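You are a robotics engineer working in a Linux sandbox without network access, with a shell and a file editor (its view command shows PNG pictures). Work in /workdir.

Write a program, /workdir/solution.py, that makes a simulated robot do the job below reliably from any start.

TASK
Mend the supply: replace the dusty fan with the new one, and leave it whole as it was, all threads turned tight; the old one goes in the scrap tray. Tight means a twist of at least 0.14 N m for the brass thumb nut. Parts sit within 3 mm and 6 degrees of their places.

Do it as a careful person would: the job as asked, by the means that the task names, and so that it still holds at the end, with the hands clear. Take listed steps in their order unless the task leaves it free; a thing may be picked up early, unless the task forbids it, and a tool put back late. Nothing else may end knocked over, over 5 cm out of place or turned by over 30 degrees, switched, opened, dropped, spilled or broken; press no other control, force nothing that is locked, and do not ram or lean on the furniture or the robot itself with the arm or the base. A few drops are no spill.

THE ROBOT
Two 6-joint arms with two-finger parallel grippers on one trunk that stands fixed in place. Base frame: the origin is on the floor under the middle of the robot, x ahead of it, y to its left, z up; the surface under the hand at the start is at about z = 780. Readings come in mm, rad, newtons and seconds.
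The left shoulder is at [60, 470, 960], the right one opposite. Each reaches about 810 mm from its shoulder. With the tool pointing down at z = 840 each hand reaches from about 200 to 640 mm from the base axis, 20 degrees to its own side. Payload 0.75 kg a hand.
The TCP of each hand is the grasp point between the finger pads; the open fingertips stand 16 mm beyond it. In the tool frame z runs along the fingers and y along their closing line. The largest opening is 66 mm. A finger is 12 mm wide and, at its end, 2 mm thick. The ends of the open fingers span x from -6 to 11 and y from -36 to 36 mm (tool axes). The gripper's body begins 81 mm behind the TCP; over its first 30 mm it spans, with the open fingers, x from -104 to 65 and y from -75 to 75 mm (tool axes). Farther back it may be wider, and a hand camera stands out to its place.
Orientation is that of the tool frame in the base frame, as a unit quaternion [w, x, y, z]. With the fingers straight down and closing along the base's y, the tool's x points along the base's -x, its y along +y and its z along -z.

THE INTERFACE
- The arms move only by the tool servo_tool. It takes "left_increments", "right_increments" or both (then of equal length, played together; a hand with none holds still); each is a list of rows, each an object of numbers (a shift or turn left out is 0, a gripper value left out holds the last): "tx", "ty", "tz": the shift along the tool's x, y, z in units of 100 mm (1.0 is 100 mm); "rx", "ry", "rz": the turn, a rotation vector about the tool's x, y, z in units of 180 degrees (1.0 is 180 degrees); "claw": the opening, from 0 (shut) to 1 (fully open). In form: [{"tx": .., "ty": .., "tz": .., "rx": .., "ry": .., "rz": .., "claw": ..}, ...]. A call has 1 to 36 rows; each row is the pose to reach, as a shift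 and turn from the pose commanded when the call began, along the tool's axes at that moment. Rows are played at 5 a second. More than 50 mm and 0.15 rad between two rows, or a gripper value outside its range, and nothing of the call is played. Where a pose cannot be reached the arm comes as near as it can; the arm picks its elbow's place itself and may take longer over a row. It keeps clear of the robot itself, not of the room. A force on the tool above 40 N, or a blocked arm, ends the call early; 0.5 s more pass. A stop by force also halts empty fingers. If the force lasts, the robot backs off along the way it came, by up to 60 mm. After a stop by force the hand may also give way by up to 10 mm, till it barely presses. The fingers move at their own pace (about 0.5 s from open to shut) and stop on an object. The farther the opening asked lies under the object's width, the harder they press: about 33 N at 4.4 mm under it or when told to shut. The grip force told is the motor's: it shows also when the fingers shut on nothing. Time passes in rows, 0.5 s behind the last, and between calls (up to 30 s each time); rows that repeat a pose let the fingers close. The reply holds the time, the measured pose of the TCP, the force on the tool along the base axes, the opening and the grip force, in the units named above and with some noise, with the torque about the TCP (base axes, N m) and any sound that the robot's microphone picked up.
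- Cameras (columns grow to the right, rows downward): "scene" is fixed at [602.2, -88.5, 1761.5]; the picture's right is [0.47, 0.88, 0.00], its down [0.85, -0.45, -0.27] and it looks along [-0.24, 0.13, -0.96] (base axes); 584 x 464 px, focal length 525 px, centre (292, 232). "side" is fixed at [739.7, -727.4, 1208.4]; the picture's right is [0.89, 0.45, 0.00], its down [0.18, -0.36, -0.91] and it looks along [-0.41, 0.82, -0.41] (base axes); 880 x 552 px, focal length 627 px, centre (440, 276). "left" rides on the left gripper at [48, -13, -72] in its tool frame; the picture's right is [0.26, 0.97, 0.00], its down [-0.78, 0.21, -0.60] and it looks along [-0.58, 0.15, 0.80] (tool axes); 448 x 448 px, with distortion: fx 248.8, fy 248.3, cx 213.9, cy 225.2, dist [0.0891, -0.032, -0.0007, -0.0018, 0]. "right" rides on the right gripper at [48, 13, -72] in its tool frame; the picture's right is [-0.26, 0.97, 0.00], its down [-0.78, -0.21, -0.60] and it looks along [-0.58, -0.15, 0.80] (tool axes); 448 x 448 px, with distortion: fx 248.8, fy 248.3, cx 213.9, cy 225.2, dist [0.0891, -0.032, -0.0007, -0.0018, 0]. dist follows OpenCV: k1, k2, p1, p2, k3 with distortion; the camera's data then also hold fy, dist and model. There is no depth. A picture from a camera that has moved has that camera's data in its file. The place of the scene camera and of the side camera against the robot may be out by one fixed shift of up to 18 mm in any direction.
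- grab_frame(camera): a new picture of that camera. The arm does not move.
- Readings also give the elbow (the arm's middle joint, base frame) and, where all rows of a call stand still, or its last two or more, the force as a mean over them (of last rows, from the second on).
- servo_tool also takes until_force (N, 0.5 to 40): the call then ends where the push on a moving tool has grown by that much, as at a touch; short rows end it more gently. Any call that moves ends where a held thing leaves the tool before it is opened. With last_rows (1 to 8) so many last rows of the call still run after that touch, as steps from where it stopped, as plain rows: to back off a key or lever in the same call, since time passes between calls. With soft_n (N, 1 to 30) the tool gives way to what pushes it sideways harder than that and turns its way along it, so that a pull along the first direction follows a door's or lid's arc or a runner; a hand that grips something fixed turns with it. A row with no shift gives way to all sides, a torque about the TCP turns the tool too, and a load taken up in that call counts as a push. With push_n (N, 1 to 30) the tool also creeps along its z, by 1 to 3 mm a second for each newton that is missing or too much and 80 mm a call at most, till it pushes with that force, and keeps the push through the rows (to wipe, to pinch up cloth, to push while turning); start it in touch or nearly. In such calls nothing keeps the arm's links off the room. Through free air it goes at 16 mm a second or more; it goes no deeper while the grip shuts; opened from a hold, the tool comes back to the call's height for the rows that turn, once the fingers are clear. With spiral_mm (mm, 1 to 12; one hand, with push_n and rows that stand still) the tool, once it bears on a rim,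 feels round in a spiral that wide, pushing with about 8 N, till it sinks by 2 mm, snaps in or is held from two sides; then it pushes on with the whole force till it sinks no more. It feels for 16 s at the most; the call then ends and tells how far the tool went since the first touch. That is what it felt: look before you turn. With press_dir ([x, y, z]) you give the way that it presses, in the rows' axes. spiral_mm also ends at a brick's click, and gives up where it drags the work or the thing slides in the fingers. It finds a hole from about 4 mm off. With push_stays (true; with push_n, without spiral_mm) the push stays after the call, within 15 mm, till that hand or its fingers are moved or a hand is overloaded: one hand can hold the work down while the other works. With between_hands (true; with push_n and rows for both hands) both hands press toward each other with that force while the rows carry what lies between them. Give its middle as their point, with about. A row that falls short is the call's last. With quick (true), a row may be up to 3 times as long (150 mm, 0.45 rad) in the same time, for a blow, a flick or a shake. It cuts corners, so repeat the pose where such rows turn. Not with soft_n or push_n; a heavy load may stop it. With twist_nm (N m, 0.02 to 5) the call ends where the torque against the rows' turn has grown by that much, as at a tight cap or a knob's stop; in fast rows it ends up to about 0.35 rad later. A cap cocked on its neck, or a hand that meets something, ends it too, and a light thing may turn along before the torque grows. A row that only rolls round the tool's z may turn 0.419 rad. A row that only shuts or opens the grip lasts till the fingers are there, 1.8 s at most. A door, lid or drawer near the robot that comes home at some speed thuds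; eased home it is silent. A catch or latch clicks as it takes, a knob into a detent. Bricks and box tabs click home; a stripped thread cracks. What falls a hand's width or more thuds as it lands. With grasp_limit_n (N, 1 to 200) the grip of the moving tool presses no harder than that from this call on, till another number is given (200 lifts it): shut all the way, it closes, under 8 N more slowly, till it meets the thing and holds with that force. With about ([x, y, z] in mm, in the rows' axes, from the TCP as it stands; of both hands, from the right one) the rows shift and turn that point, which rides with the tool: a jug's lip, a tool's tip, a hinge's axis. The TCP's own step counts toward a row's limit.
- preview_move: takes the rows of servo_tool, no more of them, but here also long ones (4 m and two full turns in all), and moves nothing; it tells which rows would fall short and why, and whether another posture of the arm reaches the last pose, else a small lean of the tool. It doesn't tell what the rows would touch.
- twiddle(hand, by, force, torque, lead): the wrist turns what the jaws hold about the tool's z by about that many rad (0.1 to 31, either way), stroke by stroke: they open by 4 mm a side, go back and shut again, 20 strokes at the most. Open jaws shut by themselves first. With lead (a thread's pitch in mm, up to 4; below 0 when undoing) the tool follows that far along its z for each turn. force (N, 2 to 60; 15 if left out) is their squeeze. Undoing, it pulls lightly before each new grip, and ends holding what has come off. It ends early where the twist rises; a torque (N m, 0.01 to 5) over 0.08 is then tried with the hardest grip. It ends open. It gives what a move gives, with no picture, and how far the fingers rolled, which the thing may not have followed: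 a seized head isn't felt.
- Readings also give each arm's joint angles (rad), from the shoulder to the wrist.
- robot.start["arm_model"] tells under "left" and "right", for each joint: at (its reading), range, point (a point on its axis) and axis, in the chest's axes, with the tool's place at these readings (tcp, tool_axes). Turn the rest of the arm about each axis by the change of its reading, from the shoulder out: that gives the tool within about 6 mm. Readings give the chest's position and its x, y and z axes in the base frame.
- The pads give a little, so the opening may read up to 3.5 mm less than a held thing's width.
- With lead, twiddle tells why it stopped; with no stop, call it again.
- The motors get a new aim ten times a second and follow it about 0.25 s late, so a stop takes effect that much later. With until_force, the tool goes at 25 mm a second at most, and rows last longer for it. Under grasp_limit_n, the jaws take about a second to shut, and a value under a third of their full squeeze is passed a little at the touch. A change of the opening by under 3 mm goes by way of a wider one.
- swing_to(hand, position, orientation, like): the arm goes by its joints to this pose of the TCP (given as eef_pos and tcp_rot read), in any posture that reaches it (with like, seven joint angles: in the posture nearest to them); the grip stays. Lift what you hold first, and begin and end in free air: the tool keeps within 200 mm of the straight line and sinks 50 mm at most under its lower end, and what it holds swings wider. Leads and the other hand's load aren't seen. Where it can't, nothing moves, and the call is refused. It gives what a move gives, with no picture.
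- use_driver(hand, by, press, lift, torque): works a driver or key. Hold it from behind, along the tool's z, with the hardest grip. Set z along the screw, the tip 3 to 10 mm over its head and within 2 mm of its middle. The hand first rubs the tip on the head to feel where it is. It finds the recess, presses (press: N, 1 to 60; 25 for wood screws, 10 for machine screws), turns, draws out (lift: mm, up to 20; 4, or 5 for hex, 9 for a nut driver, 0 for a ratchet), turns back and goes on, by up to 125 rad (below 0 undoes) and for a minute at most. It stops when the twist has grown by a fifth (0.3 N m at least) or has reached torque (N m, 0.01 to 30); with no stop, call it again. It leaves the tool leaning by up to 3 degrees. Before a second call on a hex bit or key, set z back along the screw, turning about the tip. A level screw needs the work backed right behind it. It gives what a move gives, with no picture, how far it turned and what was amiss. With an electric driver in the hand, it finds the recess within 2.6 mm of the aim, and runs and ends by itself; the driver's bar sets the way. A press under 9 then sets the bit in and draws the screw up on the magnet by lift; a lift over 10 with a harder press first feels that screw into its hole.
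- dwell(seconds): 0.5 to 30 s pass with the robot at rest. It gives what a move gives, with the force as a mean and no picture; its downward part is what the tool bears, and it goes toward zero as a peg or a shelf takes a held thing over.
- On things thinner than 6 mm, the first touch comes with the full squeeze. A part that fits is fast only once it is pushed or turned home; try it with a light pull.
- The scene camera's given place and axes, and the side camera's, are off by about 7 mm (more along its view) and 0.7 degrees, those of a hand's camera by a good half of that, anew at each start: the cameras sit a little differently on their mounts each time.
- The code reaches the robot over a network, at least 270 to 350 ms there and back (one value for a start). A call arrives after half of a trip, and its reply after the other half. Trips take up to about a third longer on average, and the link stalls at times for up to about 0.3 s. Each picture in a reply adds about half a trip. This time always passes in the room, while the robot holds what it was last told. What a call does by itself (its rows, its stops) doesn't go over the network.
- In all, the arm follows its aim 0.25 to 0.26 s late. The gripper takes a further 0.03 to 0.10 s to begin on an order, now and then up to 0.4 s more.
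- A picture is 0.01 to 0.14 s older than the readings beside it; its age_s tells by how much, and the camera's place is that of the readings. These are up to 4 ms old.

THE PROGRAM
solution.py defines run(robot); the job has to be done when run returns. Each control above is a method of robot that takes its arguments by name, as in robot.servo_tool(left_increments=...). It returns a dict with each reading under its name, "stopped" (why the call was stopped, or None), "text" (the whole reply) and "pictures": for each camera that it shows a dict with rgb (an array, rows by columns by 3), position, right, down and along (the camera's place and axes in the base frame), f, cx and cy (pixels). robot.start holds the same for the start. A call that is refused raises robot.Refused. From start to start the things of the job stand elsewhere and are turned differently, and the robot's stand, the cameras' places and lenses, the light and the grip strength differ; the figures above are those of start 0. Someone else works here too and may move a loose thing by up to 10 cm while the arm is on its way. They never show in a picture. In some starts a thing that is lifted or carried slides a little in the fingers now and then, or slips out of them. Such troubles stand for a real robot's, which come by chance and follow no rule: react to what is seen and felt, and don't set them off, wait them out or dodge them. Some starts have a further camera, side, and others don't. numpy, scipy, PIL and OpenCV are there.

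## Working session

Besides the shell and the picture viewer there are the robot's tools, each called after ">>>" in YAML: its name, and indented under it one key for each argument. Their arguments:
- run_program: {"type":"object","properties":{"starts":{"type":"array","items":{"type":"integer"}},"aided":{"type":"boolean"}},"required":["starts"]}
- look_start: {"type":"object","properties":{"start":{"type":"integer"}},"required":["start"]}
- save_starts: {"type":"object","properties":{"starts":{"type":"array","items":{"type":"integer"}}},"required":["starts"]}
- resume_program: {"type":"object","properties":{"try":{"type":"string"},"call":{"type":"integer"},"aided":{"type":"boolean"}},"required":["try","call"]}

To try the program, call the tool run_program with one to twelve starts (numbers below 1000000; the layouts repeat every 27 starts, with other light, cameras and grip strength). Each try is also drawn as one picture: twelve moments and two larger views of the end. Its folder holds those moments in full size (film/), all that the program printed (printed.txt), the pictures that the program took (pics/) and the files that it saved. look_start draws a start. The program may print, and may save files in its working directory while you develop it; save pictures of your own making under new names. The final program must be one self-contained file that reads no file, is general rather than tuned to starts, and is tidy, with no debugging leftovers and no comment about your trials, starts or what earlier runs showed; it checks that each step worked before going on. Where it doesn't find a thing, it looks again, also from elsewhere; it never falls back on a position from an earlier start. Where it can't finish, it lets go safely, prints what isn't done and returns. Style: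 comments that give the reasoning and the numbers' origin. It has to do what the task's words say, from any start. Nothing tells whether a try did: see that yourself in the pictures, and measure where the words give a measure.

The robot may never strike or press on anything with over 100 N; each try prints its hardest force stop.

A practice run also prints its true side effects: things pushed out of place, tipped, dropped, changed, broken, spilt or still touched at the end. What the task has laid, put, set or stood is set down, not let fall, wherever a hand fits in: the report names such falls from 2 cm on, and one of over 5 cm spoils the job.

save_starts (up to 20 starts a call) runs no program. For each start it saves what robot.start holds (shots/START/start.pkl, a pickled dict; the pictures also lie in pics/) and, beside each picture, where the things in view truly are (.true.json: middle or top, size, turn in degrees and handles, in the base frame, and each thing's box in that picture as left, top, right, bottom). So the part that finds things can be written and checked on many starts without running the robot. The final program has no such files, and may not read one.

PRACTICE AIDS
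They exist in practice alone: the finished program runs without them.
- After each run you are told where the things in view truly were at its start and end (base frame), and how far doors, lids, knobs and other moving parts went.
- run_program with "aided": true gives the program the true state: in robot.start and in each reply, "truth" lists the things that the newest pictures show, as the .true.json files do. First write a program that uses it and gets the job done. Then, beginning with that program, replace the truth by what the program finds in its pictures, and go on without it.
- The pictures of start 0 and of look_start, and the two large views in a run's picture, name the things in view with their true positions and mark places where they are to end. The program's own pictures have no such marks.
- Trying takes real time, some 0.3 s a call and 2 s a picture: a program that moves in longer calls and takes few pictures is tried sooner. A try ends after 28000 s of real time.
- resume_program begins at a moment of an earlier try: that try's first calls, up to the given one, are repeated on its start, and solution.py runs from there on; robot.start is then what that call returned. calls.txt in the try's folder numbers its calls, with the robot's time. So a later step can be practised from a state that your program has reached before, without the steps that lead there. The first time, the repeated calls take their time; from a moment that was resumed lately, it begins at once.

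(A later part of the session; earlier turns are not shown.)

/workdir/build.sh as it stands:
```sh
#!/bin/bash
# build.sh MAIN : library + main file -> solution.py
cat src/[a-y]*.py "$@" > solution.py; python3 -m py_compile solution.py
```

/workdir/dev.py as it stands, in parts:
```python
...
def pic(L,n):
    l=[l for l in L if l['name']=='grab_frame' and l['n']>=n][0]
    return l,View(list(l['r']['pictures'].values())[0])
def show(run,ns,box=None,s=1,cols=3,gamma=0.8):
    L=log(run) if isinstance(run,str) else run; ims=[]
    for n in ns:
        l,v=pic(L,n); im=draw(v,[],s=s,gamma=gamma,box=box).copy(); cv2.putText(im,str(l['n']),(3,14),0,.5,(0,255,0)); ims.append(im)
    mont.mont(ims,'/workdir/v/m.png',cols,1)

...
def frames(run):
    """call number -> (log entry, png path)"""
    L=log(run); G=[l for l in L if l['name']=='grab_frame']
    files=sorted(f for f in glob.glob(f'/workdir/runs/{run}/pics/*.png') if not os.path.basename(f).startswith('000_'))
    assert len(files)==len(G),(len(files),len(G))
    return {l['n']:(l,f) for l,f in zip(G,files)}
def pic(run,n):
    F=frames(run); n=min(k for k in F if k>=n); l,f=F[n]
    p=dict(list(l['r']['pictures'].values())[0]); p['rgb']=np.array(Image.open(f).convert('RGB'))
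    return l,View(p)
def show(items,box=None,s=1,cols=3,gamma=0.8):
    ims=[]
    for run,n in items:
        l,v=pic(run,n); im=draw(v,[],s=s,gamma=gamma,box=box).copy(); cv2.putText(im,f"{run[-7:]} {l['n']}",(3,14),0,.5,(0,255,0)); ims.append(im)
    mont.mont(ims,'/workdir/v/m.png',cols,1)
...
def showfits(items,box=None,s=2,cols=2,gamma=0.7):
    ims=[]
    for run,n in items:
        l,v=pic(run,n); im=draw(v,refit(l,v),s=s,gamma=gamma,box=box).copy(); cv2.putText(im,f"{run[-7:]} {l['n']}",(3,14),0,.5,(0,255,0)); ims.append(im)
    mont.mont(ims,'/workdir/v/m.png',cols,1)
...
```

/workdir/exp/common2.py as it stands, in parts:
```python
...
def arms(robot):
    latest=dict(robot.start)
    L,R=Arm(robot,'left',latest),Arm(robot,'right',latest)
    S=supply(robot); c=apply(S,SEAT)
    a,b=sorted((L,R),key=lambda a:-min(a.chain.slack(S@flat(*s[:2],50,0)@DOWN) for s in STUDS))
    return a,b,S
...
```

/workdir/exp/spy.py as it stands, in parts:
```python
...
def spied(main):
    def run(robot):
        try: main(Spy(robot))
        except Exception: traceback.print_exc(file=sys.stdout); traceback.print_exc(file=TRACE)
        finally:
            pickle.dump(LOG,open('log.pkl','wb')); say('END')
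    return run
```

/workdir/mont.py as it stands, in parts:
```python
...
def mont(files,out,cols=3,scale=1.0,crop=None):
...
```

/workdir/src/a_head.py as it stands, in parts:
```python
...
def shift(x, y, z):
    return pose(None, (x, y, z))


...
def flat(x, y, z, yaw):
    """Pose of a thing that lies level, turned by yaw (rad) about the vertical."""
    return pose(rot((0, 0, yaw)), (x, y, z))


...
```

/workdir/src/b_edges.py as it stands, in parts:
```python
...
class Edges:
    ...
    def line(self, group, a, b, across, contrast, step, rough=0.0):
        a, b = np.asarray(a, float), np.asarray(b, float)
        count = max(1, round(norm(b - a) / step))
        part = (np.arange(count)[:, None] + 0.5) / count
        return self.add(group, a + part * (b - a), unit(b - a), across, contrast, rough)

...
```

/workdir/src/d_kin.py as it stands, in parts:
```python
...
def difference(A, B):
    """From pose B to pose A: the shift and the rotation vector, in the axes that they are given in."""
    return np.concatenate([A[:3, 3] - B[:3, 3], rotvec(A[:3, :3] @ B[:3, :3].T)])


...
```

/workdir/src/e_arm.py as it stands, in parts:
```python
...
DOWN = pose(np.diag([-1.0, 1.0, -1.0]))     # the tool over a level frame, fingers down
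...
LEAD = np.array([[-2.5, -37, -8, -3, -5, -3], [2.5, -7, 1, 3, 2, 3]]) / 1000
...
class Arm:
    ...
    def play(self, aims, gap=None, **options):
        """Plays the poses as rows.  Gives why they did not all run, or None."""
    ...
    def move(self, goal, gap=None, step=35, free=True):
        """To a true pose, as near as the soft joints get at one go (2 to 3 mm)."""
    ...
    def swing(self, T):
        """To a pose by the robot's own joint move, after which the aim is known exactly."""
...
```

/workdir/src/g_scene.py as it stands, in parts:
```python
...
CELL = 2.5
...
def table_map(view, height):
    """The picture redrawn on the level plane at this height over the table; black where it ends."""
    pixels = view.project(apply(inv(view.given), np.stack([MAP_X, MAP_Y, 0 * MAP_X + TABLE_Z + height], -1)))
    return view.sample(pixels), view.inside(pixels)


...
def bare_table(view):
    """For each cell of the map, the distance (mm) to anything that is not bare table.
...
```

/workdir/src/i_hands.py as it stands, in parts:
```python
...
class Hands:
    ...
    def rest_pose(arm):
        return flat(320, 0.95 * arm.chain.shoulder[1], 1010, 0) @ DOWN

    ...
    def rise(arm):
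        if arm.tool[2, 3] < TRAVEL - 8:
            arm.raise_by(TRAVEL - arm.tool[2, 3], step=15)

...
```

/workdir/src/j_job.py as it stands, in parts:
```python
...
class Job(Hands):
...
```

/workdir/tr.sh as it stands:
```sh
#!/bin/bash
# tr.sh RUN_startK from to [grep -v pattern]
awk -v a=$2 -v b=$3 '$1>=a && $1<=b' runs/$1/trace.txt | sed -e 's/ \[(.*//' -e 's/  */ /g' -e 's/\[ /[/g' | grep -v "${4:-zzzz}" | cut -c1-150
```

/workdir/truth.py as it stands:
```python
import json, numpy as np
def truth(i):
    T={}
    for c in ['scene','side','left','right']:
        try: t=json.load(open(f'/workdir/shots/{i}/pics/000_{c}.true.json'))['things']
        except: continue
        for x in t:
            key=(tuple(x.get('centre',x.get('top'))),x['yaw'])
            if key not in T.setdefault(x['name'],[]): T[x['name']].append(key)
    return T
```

```bash
cd /workdir && ./tr.sh 014_start73 178 240 "xx \(fetch\|scrap\|close\|find\)" | cut -c1-130 | head -80; python3 -c "
from dev import *
r='014_start73'
showfits([(r,n) for n in (191,193,199,205,219,225)],s=1,cols=3)"
```

```text
 178 349.0 tap 6.0 -> 1.2
 179 350.7 tap 5.0 -> -0.1
 180 352.4 tap 5.0 -> 0.1
 182 356.6 move r [573. -300. 839.] miss [-1.6 -0.4 -2. -0.1 0.2 0.2] slack 56 lead [-41 -12]
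 183 356.6 part dusty fan 0.90 at [573.4 -299.6 780. ] -62 tcp [-0.7 -1.9 56.7] err [-0.5 -1.4 -0.2]
 183 356.6 fetch dusty fan 
 183 356.6 find R dusty fan [509.2 -333.6 891.7]
 184 360.3 move r [571. -300. 920.] miss [-1.8 1.4 0.3 -0.1 0.2 -0. ] slack 39 lead [-41 -12]
 185 363.5 move r [509. -334. 920.] miss [-1. 1.8 4.5 0.2 -0.7 0.5] slack 231 lead [-35 -7]
 186 365.6 move r [509. -334. 892.] miss [-0.1 0.6 -0.2 0. 0.1 0.3] slack 237 lead [-36 -8]
 187 365.6 part dusty fan 0.76 at [577.6 -307. 780. ] -62 tcp [-8.9 -72.7 109.3] err [-2.8 -2.1 -0.5]
 188 368.8 move r [509. -333. 920.] miss [-1.3 -0.6 2.2 -0.1 -0.4 0.3] slack 230 lead [-32 -5]
 189 370.6 move r [539. -327. 920.] miss [-2. -0.6 -3.5 -0.4 0.6 -0.1] slack 200 lead [-35 -8]
 190 373.1 move r [539. -327. 851.] miss [-2. -0.6 -1.7 -0.1 0.1 -0. ] slack 216 lead [-37 -10]
 191 373.1 part dusty fan 0.80 at [577.3 -305.8 780. ] -63 tcp [1.5 -45.6 70.6] err [-1.8 -1.5 -0.1]
 191 373.1 close_in R 
 192 376.4 move r [558. -316. 821.] miss [-0.8 0.5 0.9 -0.3 -0.1 0.4] slack 199 lead [-36 -9]
 193 376.4 xx see_part the dusty fan is not to be seen
 193 376.4 clear_hands 
 194 380.7 move r [557. -315. 920.] miss [-1. 0.5 2.8 0. -0.1 0.4] slack 181 lead [-32 -6]
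 194 380.7 visit_supply R 66.0
 195 384.0 move r [442. -122. 922.] miss [0.5 -2.4 -1.1 -0.3 -0.2 -0.2] slack 64 lead [-33 -7]
 196 384.0 lid 0.99 tcp [15. 0.3 92.5] tilt 0.3 at [436. -111.] -62 err [-0.2 -1.1 0.1]
 196 384.0 scrap_old_fan 
 196 384.0 fetch dusty fan 
 196 384.0 find R dusty fan [512.5 -338.7 891.7]
 197 388.3 move r [513. -339. 920.] miss [0.4 -2.2 1.8 -0.2 -0.2 -0.2] slack 229 lead [-31 -5]
 198 390.4 move r [513. -339. 892.] miss [0.1 1.1 0.6 0.1 0.1 -0.2] slack 237 lead [-30 -5]
 199 390.4 xx see_part the dusty fan is not to be seen
 200 393.7 move r [513. -338. 920.] miss [0.5 -0.4 0.3 -0. -0.1 -0.3] slack 229 lead [-30 -4]
 201 396.8 move r [577. -306. 945.] miss [0.3 0.5 -1.4 0.5 0.2 0.5] slack 32 lead [-31 -5]
 202 396.8 part dusty fan 0.96 at [570.4 -302. 780. ] -61 tcp [6.3 4.7 165. ] err [1.2 -2.1 1.6]
 203 401.3 move r [532. -323. 920.] miss [-1. -0.5 -0.9 -0. -0. -0.1] slack 213 lead [-32 -6]
 204 403.8 move r [532. -323. 851.] miss [-1.2 -1. 0.5 -0.2 0.1 -0. ] slack 227 lead [-31 -5]
 205 403.8 xx see_part the dusty fan is not to be seen
 205 403.8 clear_hands 
 206 408.0 move r [531. -324. 920.] miss [-2. -0.1 -2.4 0.2 0.2 0.1] slack 215 lead [-34 -7]
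 206 408.0 visit_supply R 66.0
 207 411.5 move r [441. -122. 922.] miss [-0.5 1.8 -0.8 0.1 0.2 -0.4] slack 69 lead [-34 -8]
 208 411.5 lid 0.98 tcp [10.1 0.4 89.6] tilt 1.8 at [436. -111.] -62 err [-0.4 -1. 0.3]
 208 411.5 scrap_old_fan 
 208 411.5 fetch dusty fan 
 208 411.5 find R dusty fan [506.6 -336.7 891.7]
 209 415.8 move r [507. -337. 920.] miss [-0.7 -0.4 2.1 -0.2 -0.5 0.2] slack 235 lead [-31 -6]
 210 417.9 move r [507. -337. 892.] miss [-0.9 -1.1 -0.6 -0.2 0.1 0.1] slack 243 lead [-31 -6]
 211 417.9 part dusty fan 0.75 at [577.5 -305.6 780. ] -63 tcp [-4. -78.6 109.6] err [-1.9 -1.3 -0.3]
 212 421.0 move r [506. -338. 920.] miss [1.1 -2.2 -0.1 -0.4 0. -0.3] slack 233 lead [-31 -5]
 213 422.9 move r [539. -325. 920.] miss [-1.4 -1.8 -1.4 0. 0.3 0.1] slack 201 lead [-31 -6]
 214 425.4 move r [539. -325. 851.] miss [0.2 -0.4 -0. -0.1 0.2 -0.2] slack 215 lead [-31 -6]
 215 425.4 part dusty fan 0.82 at [576.6 -306. 780. ] -63 tcp [0.7 -42.3 71.5] err [-1.6 -1.4 -0.3]
 215 425.4 close_in R 
 216 428.5 move r [557. -316. 821.] miss [-1.3 0.8 -0. 0.1 -0. 0.3] slack 200 lead [-31 -6]
 217 428.5 part dusty fan 0.72 at [576.1 -305.6 780. ] -63 tcp [-0.8 -22.1 41.2] err [-1.7 -1.4 -0.1]
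 218 431.5 move r [569. -309. 802.] miss [-1.3 -1.4 -1.3 -0.4 -0. -0.2] slack 188 lead [-32 -7]
 219 431.5 xx see_part the dusty fan is not to be seen
 219 431.5 xx align the dusty fan is not to be seen
 219 431.5 clear_hands 
 220 436.1 move r [568. -310. 920.] miss [-0.7 -1.3 -1.8 -0.1 -0. -0. ] slack 171 lead [-33 -8]
 220 436.1 visit_supply R 66.0
 221 439.4 move r [441. -122. 922.] miss [-0.9 4.1 -0.4 0.4 0.1 0. ] slack 62 lead [-35 -10]
 222 439.4 lid 0.98 tcp [7.9 1.3 92.5] tilt 0.8 at [436. -111.] -62 err [-0.8 -1.1 0.3]
 222 439.4 scrap_old_fan 
 222 439.4 fetch dusty fan 
 222 439.4 find R dusty fan [511.3 -338.6 891.7]
 223 443.9 move r [511. -339. 920.] miss [-0.5 0.2 0.4 0. -0.3 0.2] slack 232 lead [-35 -10]
 224 445.8 move r [511. -339. 892.] miss [-1.7 -1.2 2. 0.1 0.1 -0.4] slack 240 lead [-32 -7]
 225 445.8 xx see_part the dusty fan is not to be seen
 226 449.3 move r [510. -340. 920.] miss [-1.3 -0.5 1.5 -0.2 -0.3 0.3] slack 234 lead [-29 -4]
 227 452.4 move r [576. -306. 945.] miss [-0.2 -0.1 -2.9 -0.1 0.3 0.1] slack 34 lead [-32 -7]
 228 452.4 part dusty fan 0.97 at [569.1 -301.4 780. ] -61 tcp [7. 4. 163.9] err [1. -1.8 2.1]
 229 457.0 move r [531. -322. 920.] miss [-0.4 0.3 -0.8 -0.1 -0.1 0. ] slack 215 lead [-33 -8]
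 230 459.4 move r [531. -322. 851.] miss [-0.3 0.3 0.8 0. -0.1 -0. ] slack 229 lead [-32 -7]
 231 459.4 xx see_part the dusty fan is not to be seen
 231 459.4 clear_hands 
 232 463.8 move r [531. -322. 920.] miss [-1.8 -1.2 -1. 0. 0.3 -0.3] slack 217 lead [-32 -7]
 232 463.8 visit_supply R 66.0
 233 467.2 move r [441. -122. 922.] miss [-2.6 1.8 2.2 0.2 0.3 0.1] slack 72 lead [-31 -6]
 234 467.2 lid 0.98 tcp [9.1 -1.6 92.8] tilt 2.0 at [436. -111.] -62 err [-0.4 -1.1 0.3]
 234 467.2 scrap_old_fan 
 234 467.2 fetch dusty fan 
```

View /workdir/v/m.png

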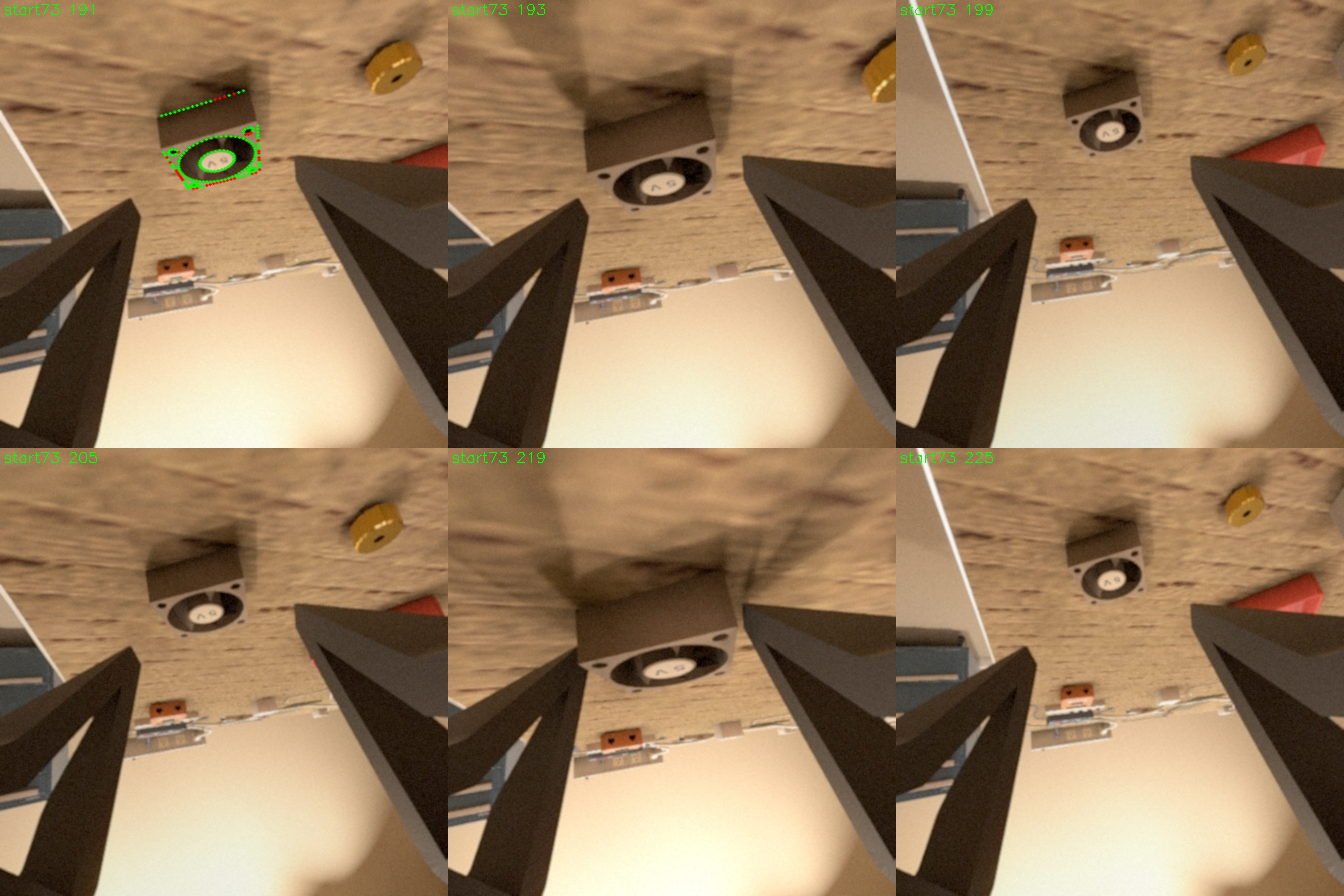

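```bash
cd /workdir && python3 -c "
from dev import *
items=[('014_start80',199),('014_start80',207),('014_start78',279),('014_start79',351),('014_start82',208),('014_start77',187)]
show(items,s=1,cols=3)
for r,n in items:
    F=frames(r); ks=sorted(F); i=ks.index(min(k for k in ks if k>=n))
    for k in ks[i-1:i+1]:
        print(r[-2:],k,[(t['name'][-5:],t.get('centre')) for t in F[k][0]['r']['truth'] if any(x in t['name'] for x in ('fan','nut')) and t['centre'][2]<812])
"; ./tr.sh 014_start77 176 200 | cut -c1-130| head -40
```

```text
80 197 [('w fan', [463.0, 232.0, 790.0]), ('guard', [592.0, 341.0, 783.0]), ('b nut', [291.0, 214.0, 787.0]), ('b nut', [323.0, 135.0, 787.0]), ('y fan', [334.0, -29.0, 790.0])]
80 199 [('w fan', [463.0, 232.0, 790.0]), ('guard', [592.0, 341.0, 783.0]), ('b nut', [291.0, 214.0, 787.0]), ('b nut', [323.0, 135.0, 787.0]), ('y fan', [321.0, -105.0, 790.0])]
80 203 [('w fan', [463.0, 232.0, 790.0]), ('guard', [592.0, 341.0, 783.0]), ('b nut', [291.0, 214.0, 787.0]), ('b nut', [323.0, 135.0, 787.0]), ('y fan', [321.0, -105.0, 790.0])]
80 207 [('w fan', [463.0, 232.0, 790.0]), ('guard', [592.0, 341.0, 783.0]), ('b nut', [291.0, 214.0, 787.0]), ('b nut', [323.0, 135.0, 787.0]), ('y fan', [321.0, -105.0, 790.0])]
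78 277 [('guard', [509.0, -352.0, 783.0]), ('b nut', [353.0, -160.0, 787.0]), ('b nut', [420.0, -326.0, 787.0]), ('y fan', [618.0, -221.0, 794.0])]
78 279 [('guard', [602.0, -331.0, 783.0]), ('b nut', [353.0, -160.0, 787.0]), ('b nut', [420.0, -326.0, 787.0]), ('y fan', [618.0, -221.0, 794.0])]
79 349 [('b nut', [443.0, 216.0, 787.0]), ('b nut', [382.0, 165.0, 787.0]), ('y fan', [354.0, -99.0, 794.0])]
79 351 [('b nut', [443.0, 216.0, 787.0]), ('b nut', [414.0, 246.0, 787.0]), ('y fan', [354.0, -99.0, 794.0])]
82 206 [('w fan', [420.0, 131.0, 790.0]), ('guard', [292.0, -99.0, 783.0]), ('b nut', [519.0, -167.0, 787.0]), ('b nut', [517.0, -249.0, 787.0]), ('y fan', [366.0, -222.0, 794.0])]
82 208 [('w fan', [498.0, 130.0, 790.0]), ('guard', [292.0, -99.0, 783.0]), ('b nut', [519.0, -167.0, 787.0]), ('b nut', [517.0, -249.0, 787.0]), ('y fan', [366.0, -222.0, 794.0])]
77 184 [('w fan', [374.0, 299.0, 790.0]), ('guard', [540.0, 196.0, 783.0]), ('b nut', [459.0, 147.0, 787.0]), ('b nut', [330.0, 139.0, 787.0])]
77 192 [('w fan', [374.0, 299.0, 790.0]), ('guard', [540.0, 196.0, 783.0]), ('b nut', [459.0, 147.0, 787.0]), ('b nut', [330.0, 139.0, 787.0])]
 176 335.0 lid 0.99 tcp [25.9 -0.3 33.5] tilt 1.2 at [377. 18.] -162 err [-0.6 -0.2 1.4]
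 176 335.0 held 0.93 1 [1.6 -0.2 20.5] axis [-0.5 0.6] gap 48.9
 176 335.0 on lid [25.76 -1.59 13. ] rot [0.4 0.1 -0.4]
 177 338.3 move l [354. 9. 879.] miss [-1.2 0.5 -0.7 0.5 0.2 -0.4] slack 52 lead [-38 -7]
 178 338.3 lid 0.94 tcp [25.8 0. 48.8] tilt 0.5 at [377. 17.] -163 err [-0.5 -0.3 1.4]
 178 338.3 held 0.94 1 [1.5 -0.1 20.5] axis [-0.4 0.5] gap 48.9
 178 338.3 on lid [25.71 -1.55 28.27] rot [-0.5 -0. -0.1]
 179 341.6 move l [353. 8. 894.] miss [-0.6 0.9 -2.1 0.4 0.3 -0.1] slack 49 lead [-38 -7]
 180 341.6 lid 0.96 tcp [25.3 0.3 61.5] tilt 0.4 at [377. 17.] -163 err [-0.4 -0.3 1.7]
 180 341.6 held 0.92 1 [1.5 -0.1 20.5] axis [-0.5 0.6] gap 48.9
 180 341.6 on lid [25.28 -1.29 40.95] rot [-0.8 -0.3 -0.1]
 180 341.6 drop_in_tray L
 180 341.6 lay_aside L R
 180 341.6 set_down L [219.6 171.1 780. ] 66.0
 181 344.2 move l [353. 9. 920.] miss [-0.7 1. -0. 0.1 0.2 0.1] slack 42 lead [-38 -7]
 182 347.2 move l [220. 170. 920.] miss [-0.2 1.7 2.9 -0.3 -0.2 -0.3] slack 238 lead [-32 -2]
 183 350.0 move l [220. 170. 846.] miss [-1.6 1.2 -0.7 0.2 0.1 -0.1] slack 264 lead [-32 -3]
 184 350.0 held 0.90 1 [1.5 -0.1 20.5] axis [-0.4 0.6] gap 48.9
 185 352.5 !! servo_tool ["left hand out of reach, approached as far as the arm can: row 6 (row 6: the arm would meet the robot's 
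 185 352.5 move l [220. 170. 808.] miss [-0.7 0.6 12.7 -0.1 0.1 -0. ] slack 269 lead [-18 12]
 186 353.5 !! servo_tool ["left hand out of reach, approached as far as the arm can: row 1 (row 1: the arm would meet the robot's 
 186 353.5 tap 7.0 -> 0.2
 187 354.5 !! servo_tool ["left hand out of reach, approached as far as the arm can: row 1 (row 1: the arm would meet the robot's 
 187 354.5 tap 7.0 -> 0.1
 187 354.5 xx set_down the place for the dusty fan is not free
 187 354.5 xx lay_aside the place for the dusty fan is not free
 187 354.5 xx scrap_old_fan the place for the dusty fan is not free
 187 354.5 clear_hands 
 187 354.5 put_away L
 189 362.3 move l [219. 171. 920.] miss [1.3 1.3 1.4 -0. 0. -0.1] slack 238 lead [-18 12]
 189 362.3 lay_aside L L
 189 362.3 set_down L [299.6 221.1 780. ] 66.0
 190 364.6 move l [300. 220. 920.] miss [-0.5 2.6 -3.5 0.2 0.5 0.1] slack 233 lead [-21 8]
 191 367.0 move l [300. 220. 846.] miss [0.4 1.1 -0.9 -0.1 0.1 0.1] slack 257 lead [-22 7]
 192 367.0 held 0.89 1 [1.6 -0.1 20.5] axis [-0.6 0.6] gap 48.9
 193 370.5 move l [300. 220. 808.] miss [-1.4 0.9 -2.4 0.2 0.3 0.1] slack 265 lead [-22 7]
 194 372.1 tap 7.0 -> 4.0
 195 373.7 tap 5.0 -> 0.4
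 196 375.3 tap 5.0 -> 0.1
 198 379.2 move l [297. 222. 840.] miss [0.2 -0.2 1.1 -0.2 -0.1 -0.2] slack 259 lead [-20 9]
```

View /workdir/v/m.png

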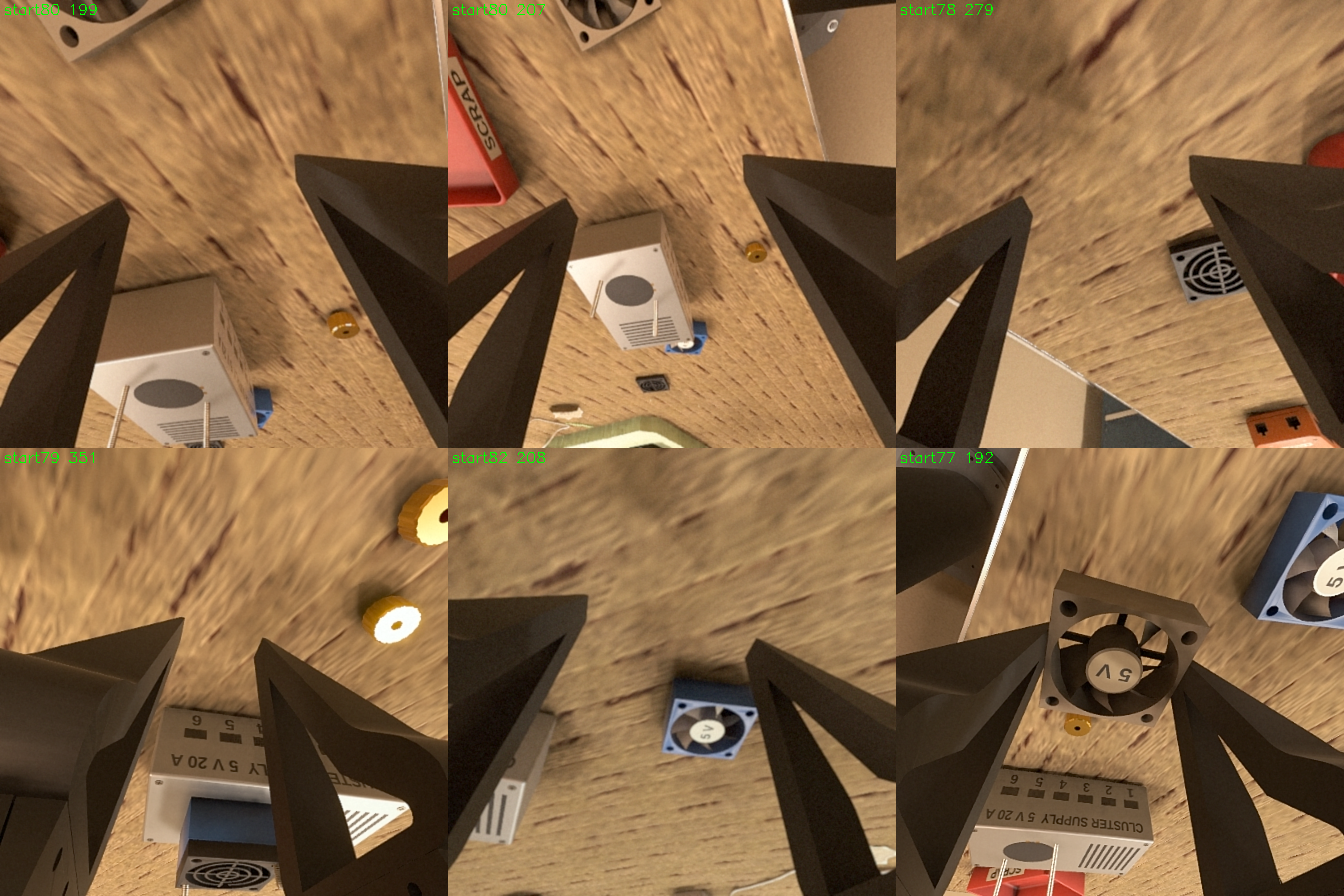

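```bash
cd /workdir && grep -m1 -o "would meet[^]]*" runs/014_start77/trace.txt; cat > t65.py <<'E'
from dev import *
import sys
ims=[]
for run in sys.argv[1:]:
    F=frames(run); n=min(k for k,(l,f) in F.items() if l['kw']['camera']=='scene'); l,v=pic(run,n)
    rgb,seen=table_map(v,0); b=bare_table(v)
    im=(255*rgb[:,:,::-1]).astype('u1').copy()
    for th,c in((0.1,(0,255,0)),(30,(255,0,0))):
        cs,_=cv2.findContours((b>th).astype('u1'),cv2.RETR_LIST,cv2.CHAIN_APPROX_NONE); cv2.drawContours(im,cs,-1,c,1)
    for x in (250,300): cv2.line(im,(int((x-150)/CELL),0),(int((x-150)/CELL),15),(0,0,255))
    cv2.putText(im,run[-2:],(100,14),0,.5,(0,255,0)); ims.append(im)
mont.mont(ims,'v/m.png',6,1)
E
python3 t65.py $(ls runs | grep 014)
```

```text
would meet the robot's body; short by 6.0 mm and 0.0 rad)"
```

View /workdir/v/m.png

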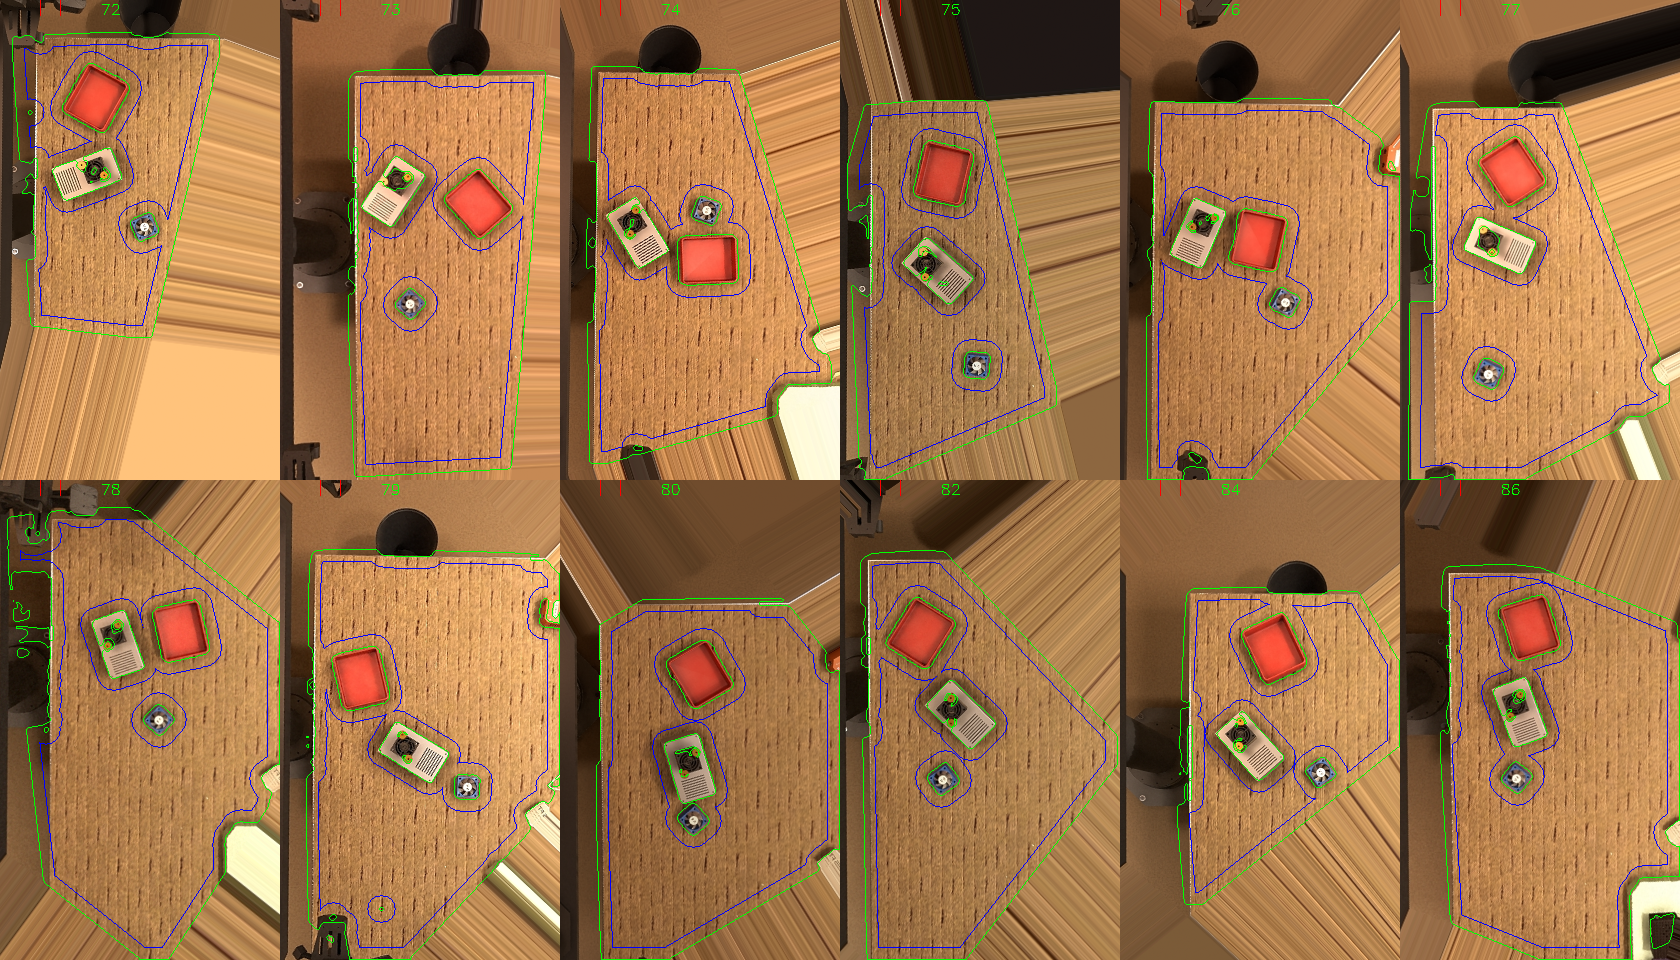

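```bash
cd /workdir && ./tr.sh 014_start86 156 168 "xx " | cut -c1-140 | head -30; python3 -c "
from dev import *
r='014_start86';F=frames(r)
for k in sorted(F):
    if 155<k<170: print(k,[(t['name'][-5:],t.get('centre'),t.get('tilt')) for t in F[k][0]['r']['truth'] if 'guard' in t['name']])
"; ./tr.sh 014_start86 578 612 "lid 0\|held \|xx " | cut -c1-110 | head -50
```

```text
 156 312.6 move r [433. -68. 891.] miss [-0.8 -2.5 -1.6 -0.3 0.4 -0.1] slack 39 lead [-38 -9]
 157 312.6 lid 0.99 tcp [27.5 1.4 60. ] tilt 0.9 at [441. -44.] -112 err [0.1 0.2 -0.6]
 157 312.6 held 0.94 1 [1.1 -0.1 18.3] axis [0.6 -0.1] gap 48.7
 157 312.6 on lid [27.73 0.1 41.78] rot [-0.1 -0.4 0. ]
 157 312.6 lay_aside R R 
 157 312.6 set_down R [394.4 -331.3 780. ] 66.0
 158 315.5 move r [433. -70. 920.] miss [-2.4 -0.5 -2. -0.1 0.5 -0. ] slack 33 lead [-39 -10]
 159 319.0 move r [396. -332. 920.] miss [-0.8 -0.2 2.1 0.2 -0.4 -0.1] slack 207 lead [-35 -6]
 160 320.6 !! servo_tool ['heard: thud', 'stopped in row 3 (right hand): the held thing left the tool; the commanded pose is now the measure
 160 320.6 clear_hands 
 160 320.6 put_away R
 162 323.6 recover R guard [390.4 -333.1 886. ]
 162 323.6 find R guard [390.4 -333.1 930. ]
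 163 325.5 move r [393. -333. 920.] miss [2.9 1.1 8.5 0.5 -1.4 -0.3] slack 206 lead [-9 20]
 164 327.2 move r [390. -333. 930.] miss [2.9 2.3 6.9 0.4 -0.8 0.2] slack 205 lead [-9 21]
 165 327.2 part guard 0.91 at [397.7 -327.1 780. ] -122 tcp [5.5 -1.7 155.4] err [-1.4 -0.4 -1.4]
 165 327.2 visit_supply R 66.0
 166 332.0 move r [437. -55. 922.] miss [3.4 1.7 1. -0.8 -0.5 -0.1] slack 13 lead [-10 20]
 167 332.0 lid 0.99 tcp [11.3 2.6 91.2] tilt 0.4 at [442. -42.] -112 err [-3.2 0.6 -1.3]
 167 332.0 scrap_old_fan 
 167 332.0 take_off dusty fan
 167 332.0 visit_supply R 66.0
 168 334.2 move r [438. -53. 922.] miss [3.2 -1. 1.5 -0.8 -0.6 -0. ] slack 13 lead [-12 18]
157 [('guard', [429.0, -67.0, 875.0], 0)]
165 [('guard', [395.0, -324.0, 783.0], 0)]
167 [('guard', [395.0, -324.0, 783.0], 0)]
169 [('guard', [395.0, -324.0, 783.0], 0)]
 578 995.1 tap 4.9 -> 0.1
 579 995.1 on lid [3.93 -18.62 36.01] rot [1.1 -1.6]
 580 997.4 tap -3.0 -> -6.8
 581 997.4 on lid [2.99 -19.19 42.89] rot [1.5 -1.8]
 582 999.8 correct [-1.5 0. -4.9 -0.7 2.3 0. ]
 583 999.8 on lid [2.31 -23.31 42.27] rot [1. -1.5]
 584 1002.3 correct [1.9 -2.3 -4.3 -0.3 1.8 0. ]
 585 1002.3 on lid [4.64 -22.67 37.87] rot [0.4 -1.3]
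 586 1004.6 correct [1.9 -0.3 0.1 0.1 1.4 -0. ]
 587 1004.6 on lid [4.99 -21.14 38.06] rot [0.6 -1.3]
 588 1006.9 correct [0.7 0.6 -0.1 0. 1.5 -0. ]
 589 1006.9 on lid [4.16 -20.8 39.89] rot [0.7 -1.4]
 590 1009.3 correct [0.2 0.2 -1.9 -0.1 1.6 -0. ]
 591 1009.3 on lid [4.7 -20.37 32.95] rot [0.5 -1.4]
 592 1011.6 correct [-0.4 0.4 5.1 0.1 1.5 -0. ]
 593 1011.6 on lid [7.49 -21.25 36.28] rot [-0.1 -1.4]
 594 1013.9 correct [1.6 2.7 1.7 0.6 1.3 -0. ]
 595 1013.9 on lid [5.97 -20.65 34.98] rot [0.6 -1.7]
 596 1016.3 correct [0.4 1.4 3. 0.1 1.8 -0. ]
 597 1016.3 on lid [2.64 -21.6 40.32] rot [1.4 -1.9]
 598 1018.7 correct [0.4 -1.5 -2.3 -0.5 2.3 -0. ]
 599 1018.7 on lid [3.31 -21.34 41.25] rot [1.1 -1.7]
 600 1021.1 correct [0.5 -0.7 -3.3 -0.3 2. -0. ]
 601 1021.1 on lid [5.18 -20.12 34.53] rot [1. -1.7]
 602 1023.4 correct [-0.4 0.9 3.5 -0.3 2. -0. ]
 603 1023.4 on lid [3.73 -21.07 43.46] rot [1.6 -2.1]
 604 1025.7 correct [0.5 -0. -5.5 -0.7 2.5 -0. ]
 605 1025.7 on lid [0.06 -19.98 45.69] rot [2.5 -2.3]
 606 1028.5 move r [423. -38. 887.] miss [4.6 4.1 9. 1. -1. -0. ] slack 17 lead [-14 20]
 607 1028.5 on lid [-2.25 -17.97 46.85] rot [1.4 -0.5]
 608 1031.0 move r [424. -38. 887.] miss [3.2 4. 8.1 0.9 -1.1 0.2] slack 17 lead [-9 21]
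 609 1031.0 on lid [-2.45 -18.78 46.15] rot [1.4 -0.4]
 610 1033.6 move r [423. -38. 887.] miss [2.4 1.4 1.8 0.4 -0.6 0. ] slack 19 lead [-12 19]
 610 1033.6 clear_hands 
 610 1033.6 put_away R
 612 1038.1 move r [425. -37. 920.] miss [1.8 2.4 1.3 0.3 -0.5 0.1] slack 9 lead [-12 19]
 612 1038.1 lay_aside R R
 612 1038.1 set_down R [334.4 -151.3 780. ] 32.0
```

```bash
cd /workdir && cat > exp/e10.py <<'E'
def main(robot):
    job=Job(robot)
    for arm in job.arms:
        job.rise(arm); arm.swing(job.rest_pose(arm))
    arm=job.arms[1]; A=flat(450,-200,960,0)@DOWN
    def probe(tag):
        out=[]
        for d in ((0,0,0),(-40,30,-30),(0,0,0),(30,-30,30)):
            arm.lead=LEAD.copy(); arm.move(shift(*d)@A); out.append((arm.aims-arm.joints)[[1,2,4]]*1000)
            out[-1]=np.r_[difference(arm.tool,shift(*d)@A)[2],out[-1]]
        print(tag,' | '.join(str(o.round().astype(int)) for o in out))
    probe('fresh')
    for dz in (-60,60):
        print(arm.play([shift(0,0,dz)@arm.aim],until_force=0.5))
        probe('stopped')
        arm.swing(shift(0,0,15)@arm.read); probe('swung')
run=spied(main)
E
./build.sh exp/spy.py exp/e10.py
```

```text
(no output)
```

>>> run_program:
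  starts: [86,77]
  aided: true

```text
start 86: the program ran to its end; ended at 52 s after 26 calls; force stops 0; side effects: none; picture: runs/015_start86/film.png
truly, at the start (base frame, mm): power supply middle [460.0, -15.0, 822.0], turned -110.0 degrees; new fan middle [452.0, 153.0, 790.0], turned 128.0 degrees; fan guard middle [452.0, -39.0, 853.0], turned -110.0 degrees; brass thumb nut middle [440.0, -13.0, 864.0], turned -110.0 degrees; brass thumb nut middle [464.0, -64.0, 864.0], turned -110.0 degrees; dusty fan middle [452.0, -39.0, 840.0], turned -110.0 degrees; scrap top [488.0, -215.0, 784.0], turned -107.0 degrees; scrap tray middle [488.0, -215.0, 794.0], turned -107.0 degrees
truly, at the end (base frame, mm): power supply middle [460.0, -15.0, 822.0], turned -110.0 degrees; new fan middle [452.0, 153.0, 790.0], turned 128.0 degrees; fan guard middle [452.0, -39.0, 853.0], turned -110.0 degrees; brass thumb nut middle [440.0, -13.0, 864.0], turned -110.0 degrees; brass thumb nut middle [464.0, -64.0, 864.0], turned -110.0 degrees; dusty fan middle [452.0, -39.0, 840.0], turned -110.0 degrees; scrap top [488.0, -215.0, 784.0], turned -107.0 degrees; scrap tray middle [488.0, -215.0, 794.0], turned -107.0 degrees
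fresh [ -1 -21 -12  -2] | [  1 -11 -16   4] | [  0 -14 -22   5] | [  0 -10 -28   7]
stopped in row 1 (right hand): the force on the tool changed by as much as was asked; the commanded pose now lies on the row's line, as far along as the tool got
stopped [11 -2  6  3] | [ 9 -9 11  4] | [ 9 -7 -1  7] | [ 8 -7 -7  8]
swung [ -2 -24  -3  -2] | [ -2 -21  -7   1] | [  1 -19  -7  -2] | [  3 -15 -10  -6]
stopped in row 1 (right hand): the force on the tool changed by as much as was asked; the commanded pose now lies on the row's line, as far along as the tool got
stopped [ 8 -5  1  8] | [ 4 -7 -7 15] | [  7  -5 -12   9] | [  5  -3 -22  17]
swung [  2 -16  -3 -11] | [  0 -25   4  -3] | [ -2 -30  -1  -5] | [ -1 -21 -15  -2]

start 77: the program ran to its end; ended at 49 s after 26 calls; force stops 0; side effects: none; picture: runs/015_start77/film.png
truly, at the start (base frame, mm): power supply middle [406.0, -12.0, 822.0], turned -156.0 degrees; new fan middle [374.0, 299.0, 790.0], turned 115.0 degrees; fan guard middle [383.0, -22.0, 853.0], turned -156.0 degrees; brass thumb nut middle [394.0, 4.0, 864.0], turned -156.0 degrees; brass thumb nut middle [373.0, -48.0, 864.0], turned -156.0 degrees; dusty fan middle [383.0, -22.0, 840.0], turned -156.0 degrees; scrap top [436.0, -190.0, 784.0], turned -123.0 degrees; scrap tray middle [436.0, -190.0, 794.0], turned -123.0 degrees
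truly, at the end (base frame, mm): power supply middle [406.0, -12.0, 822.0], turned -156.0 degrees; new fan middle [374.0, 299.0, 790.0], turned 115.0 degrees; fan guard middle [383.0, -22.0, 853.0], turned -156.0 degrees; brass thumb nut middle [394.0, 4.0, 864.0], turned -156.0 degrees; brass thumb nut middle [373.0, -48.0, 864.0], turned -156.0 degrees; dusty fan middle [383.0, -22.0, 840.0], turned -156.0 degrees; scrap top [436.0, -190.0, 784.0], turned -123.0 degrees; scrap tray middle [436.0, -190.0, 794.0], turned -123.0 degrees; test key middle [852.0, -211.0, 810.0], slid to -0.0 (shut 0.0, open 2.0); cable tester middle [860.0, -210.0, 794.0], turned -83.0 degrees
truly, parts that move: test key slides from 0 (shut) to 2 (open) mm: -0 at the start, -0 to -0 on the way, -0 at the end
fresh [  2 -21  -5  -4] | [  2 -12  -7   1] | [  0 -21 -10   0] | [  0 -20 -11  -4]
stopped in row 1 (right hand): the force on the tool changed by as much as was asked; the commanded pose now lies on the row's line, as far along as the tool got
stopped [ 9  2 -4  7] | [ 8 -4  2  2] | [ 10   2 -10   9] | [ 11   3 -13   8]
swung [  0 -17  -8  -4] | [  1 -16  -7   2] | [  0 -16 -17   3] | [  0 -21  -9   0]
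stopped in row 1 (right hand): the force on the tool changed by as much as was asked; the commanded pose now lies on the row's line, as far along as the tool got
stopped [  5   2 -17  19] | [ 4 -5 -9 13] | [  7   2 -22  17] | [  8   1 -18  12]
swung [  0 -17 -10  -2] | [  1 -14  -9   2] | [ -1 -23 -12   2] | [ -1 -23  -9   1]
```

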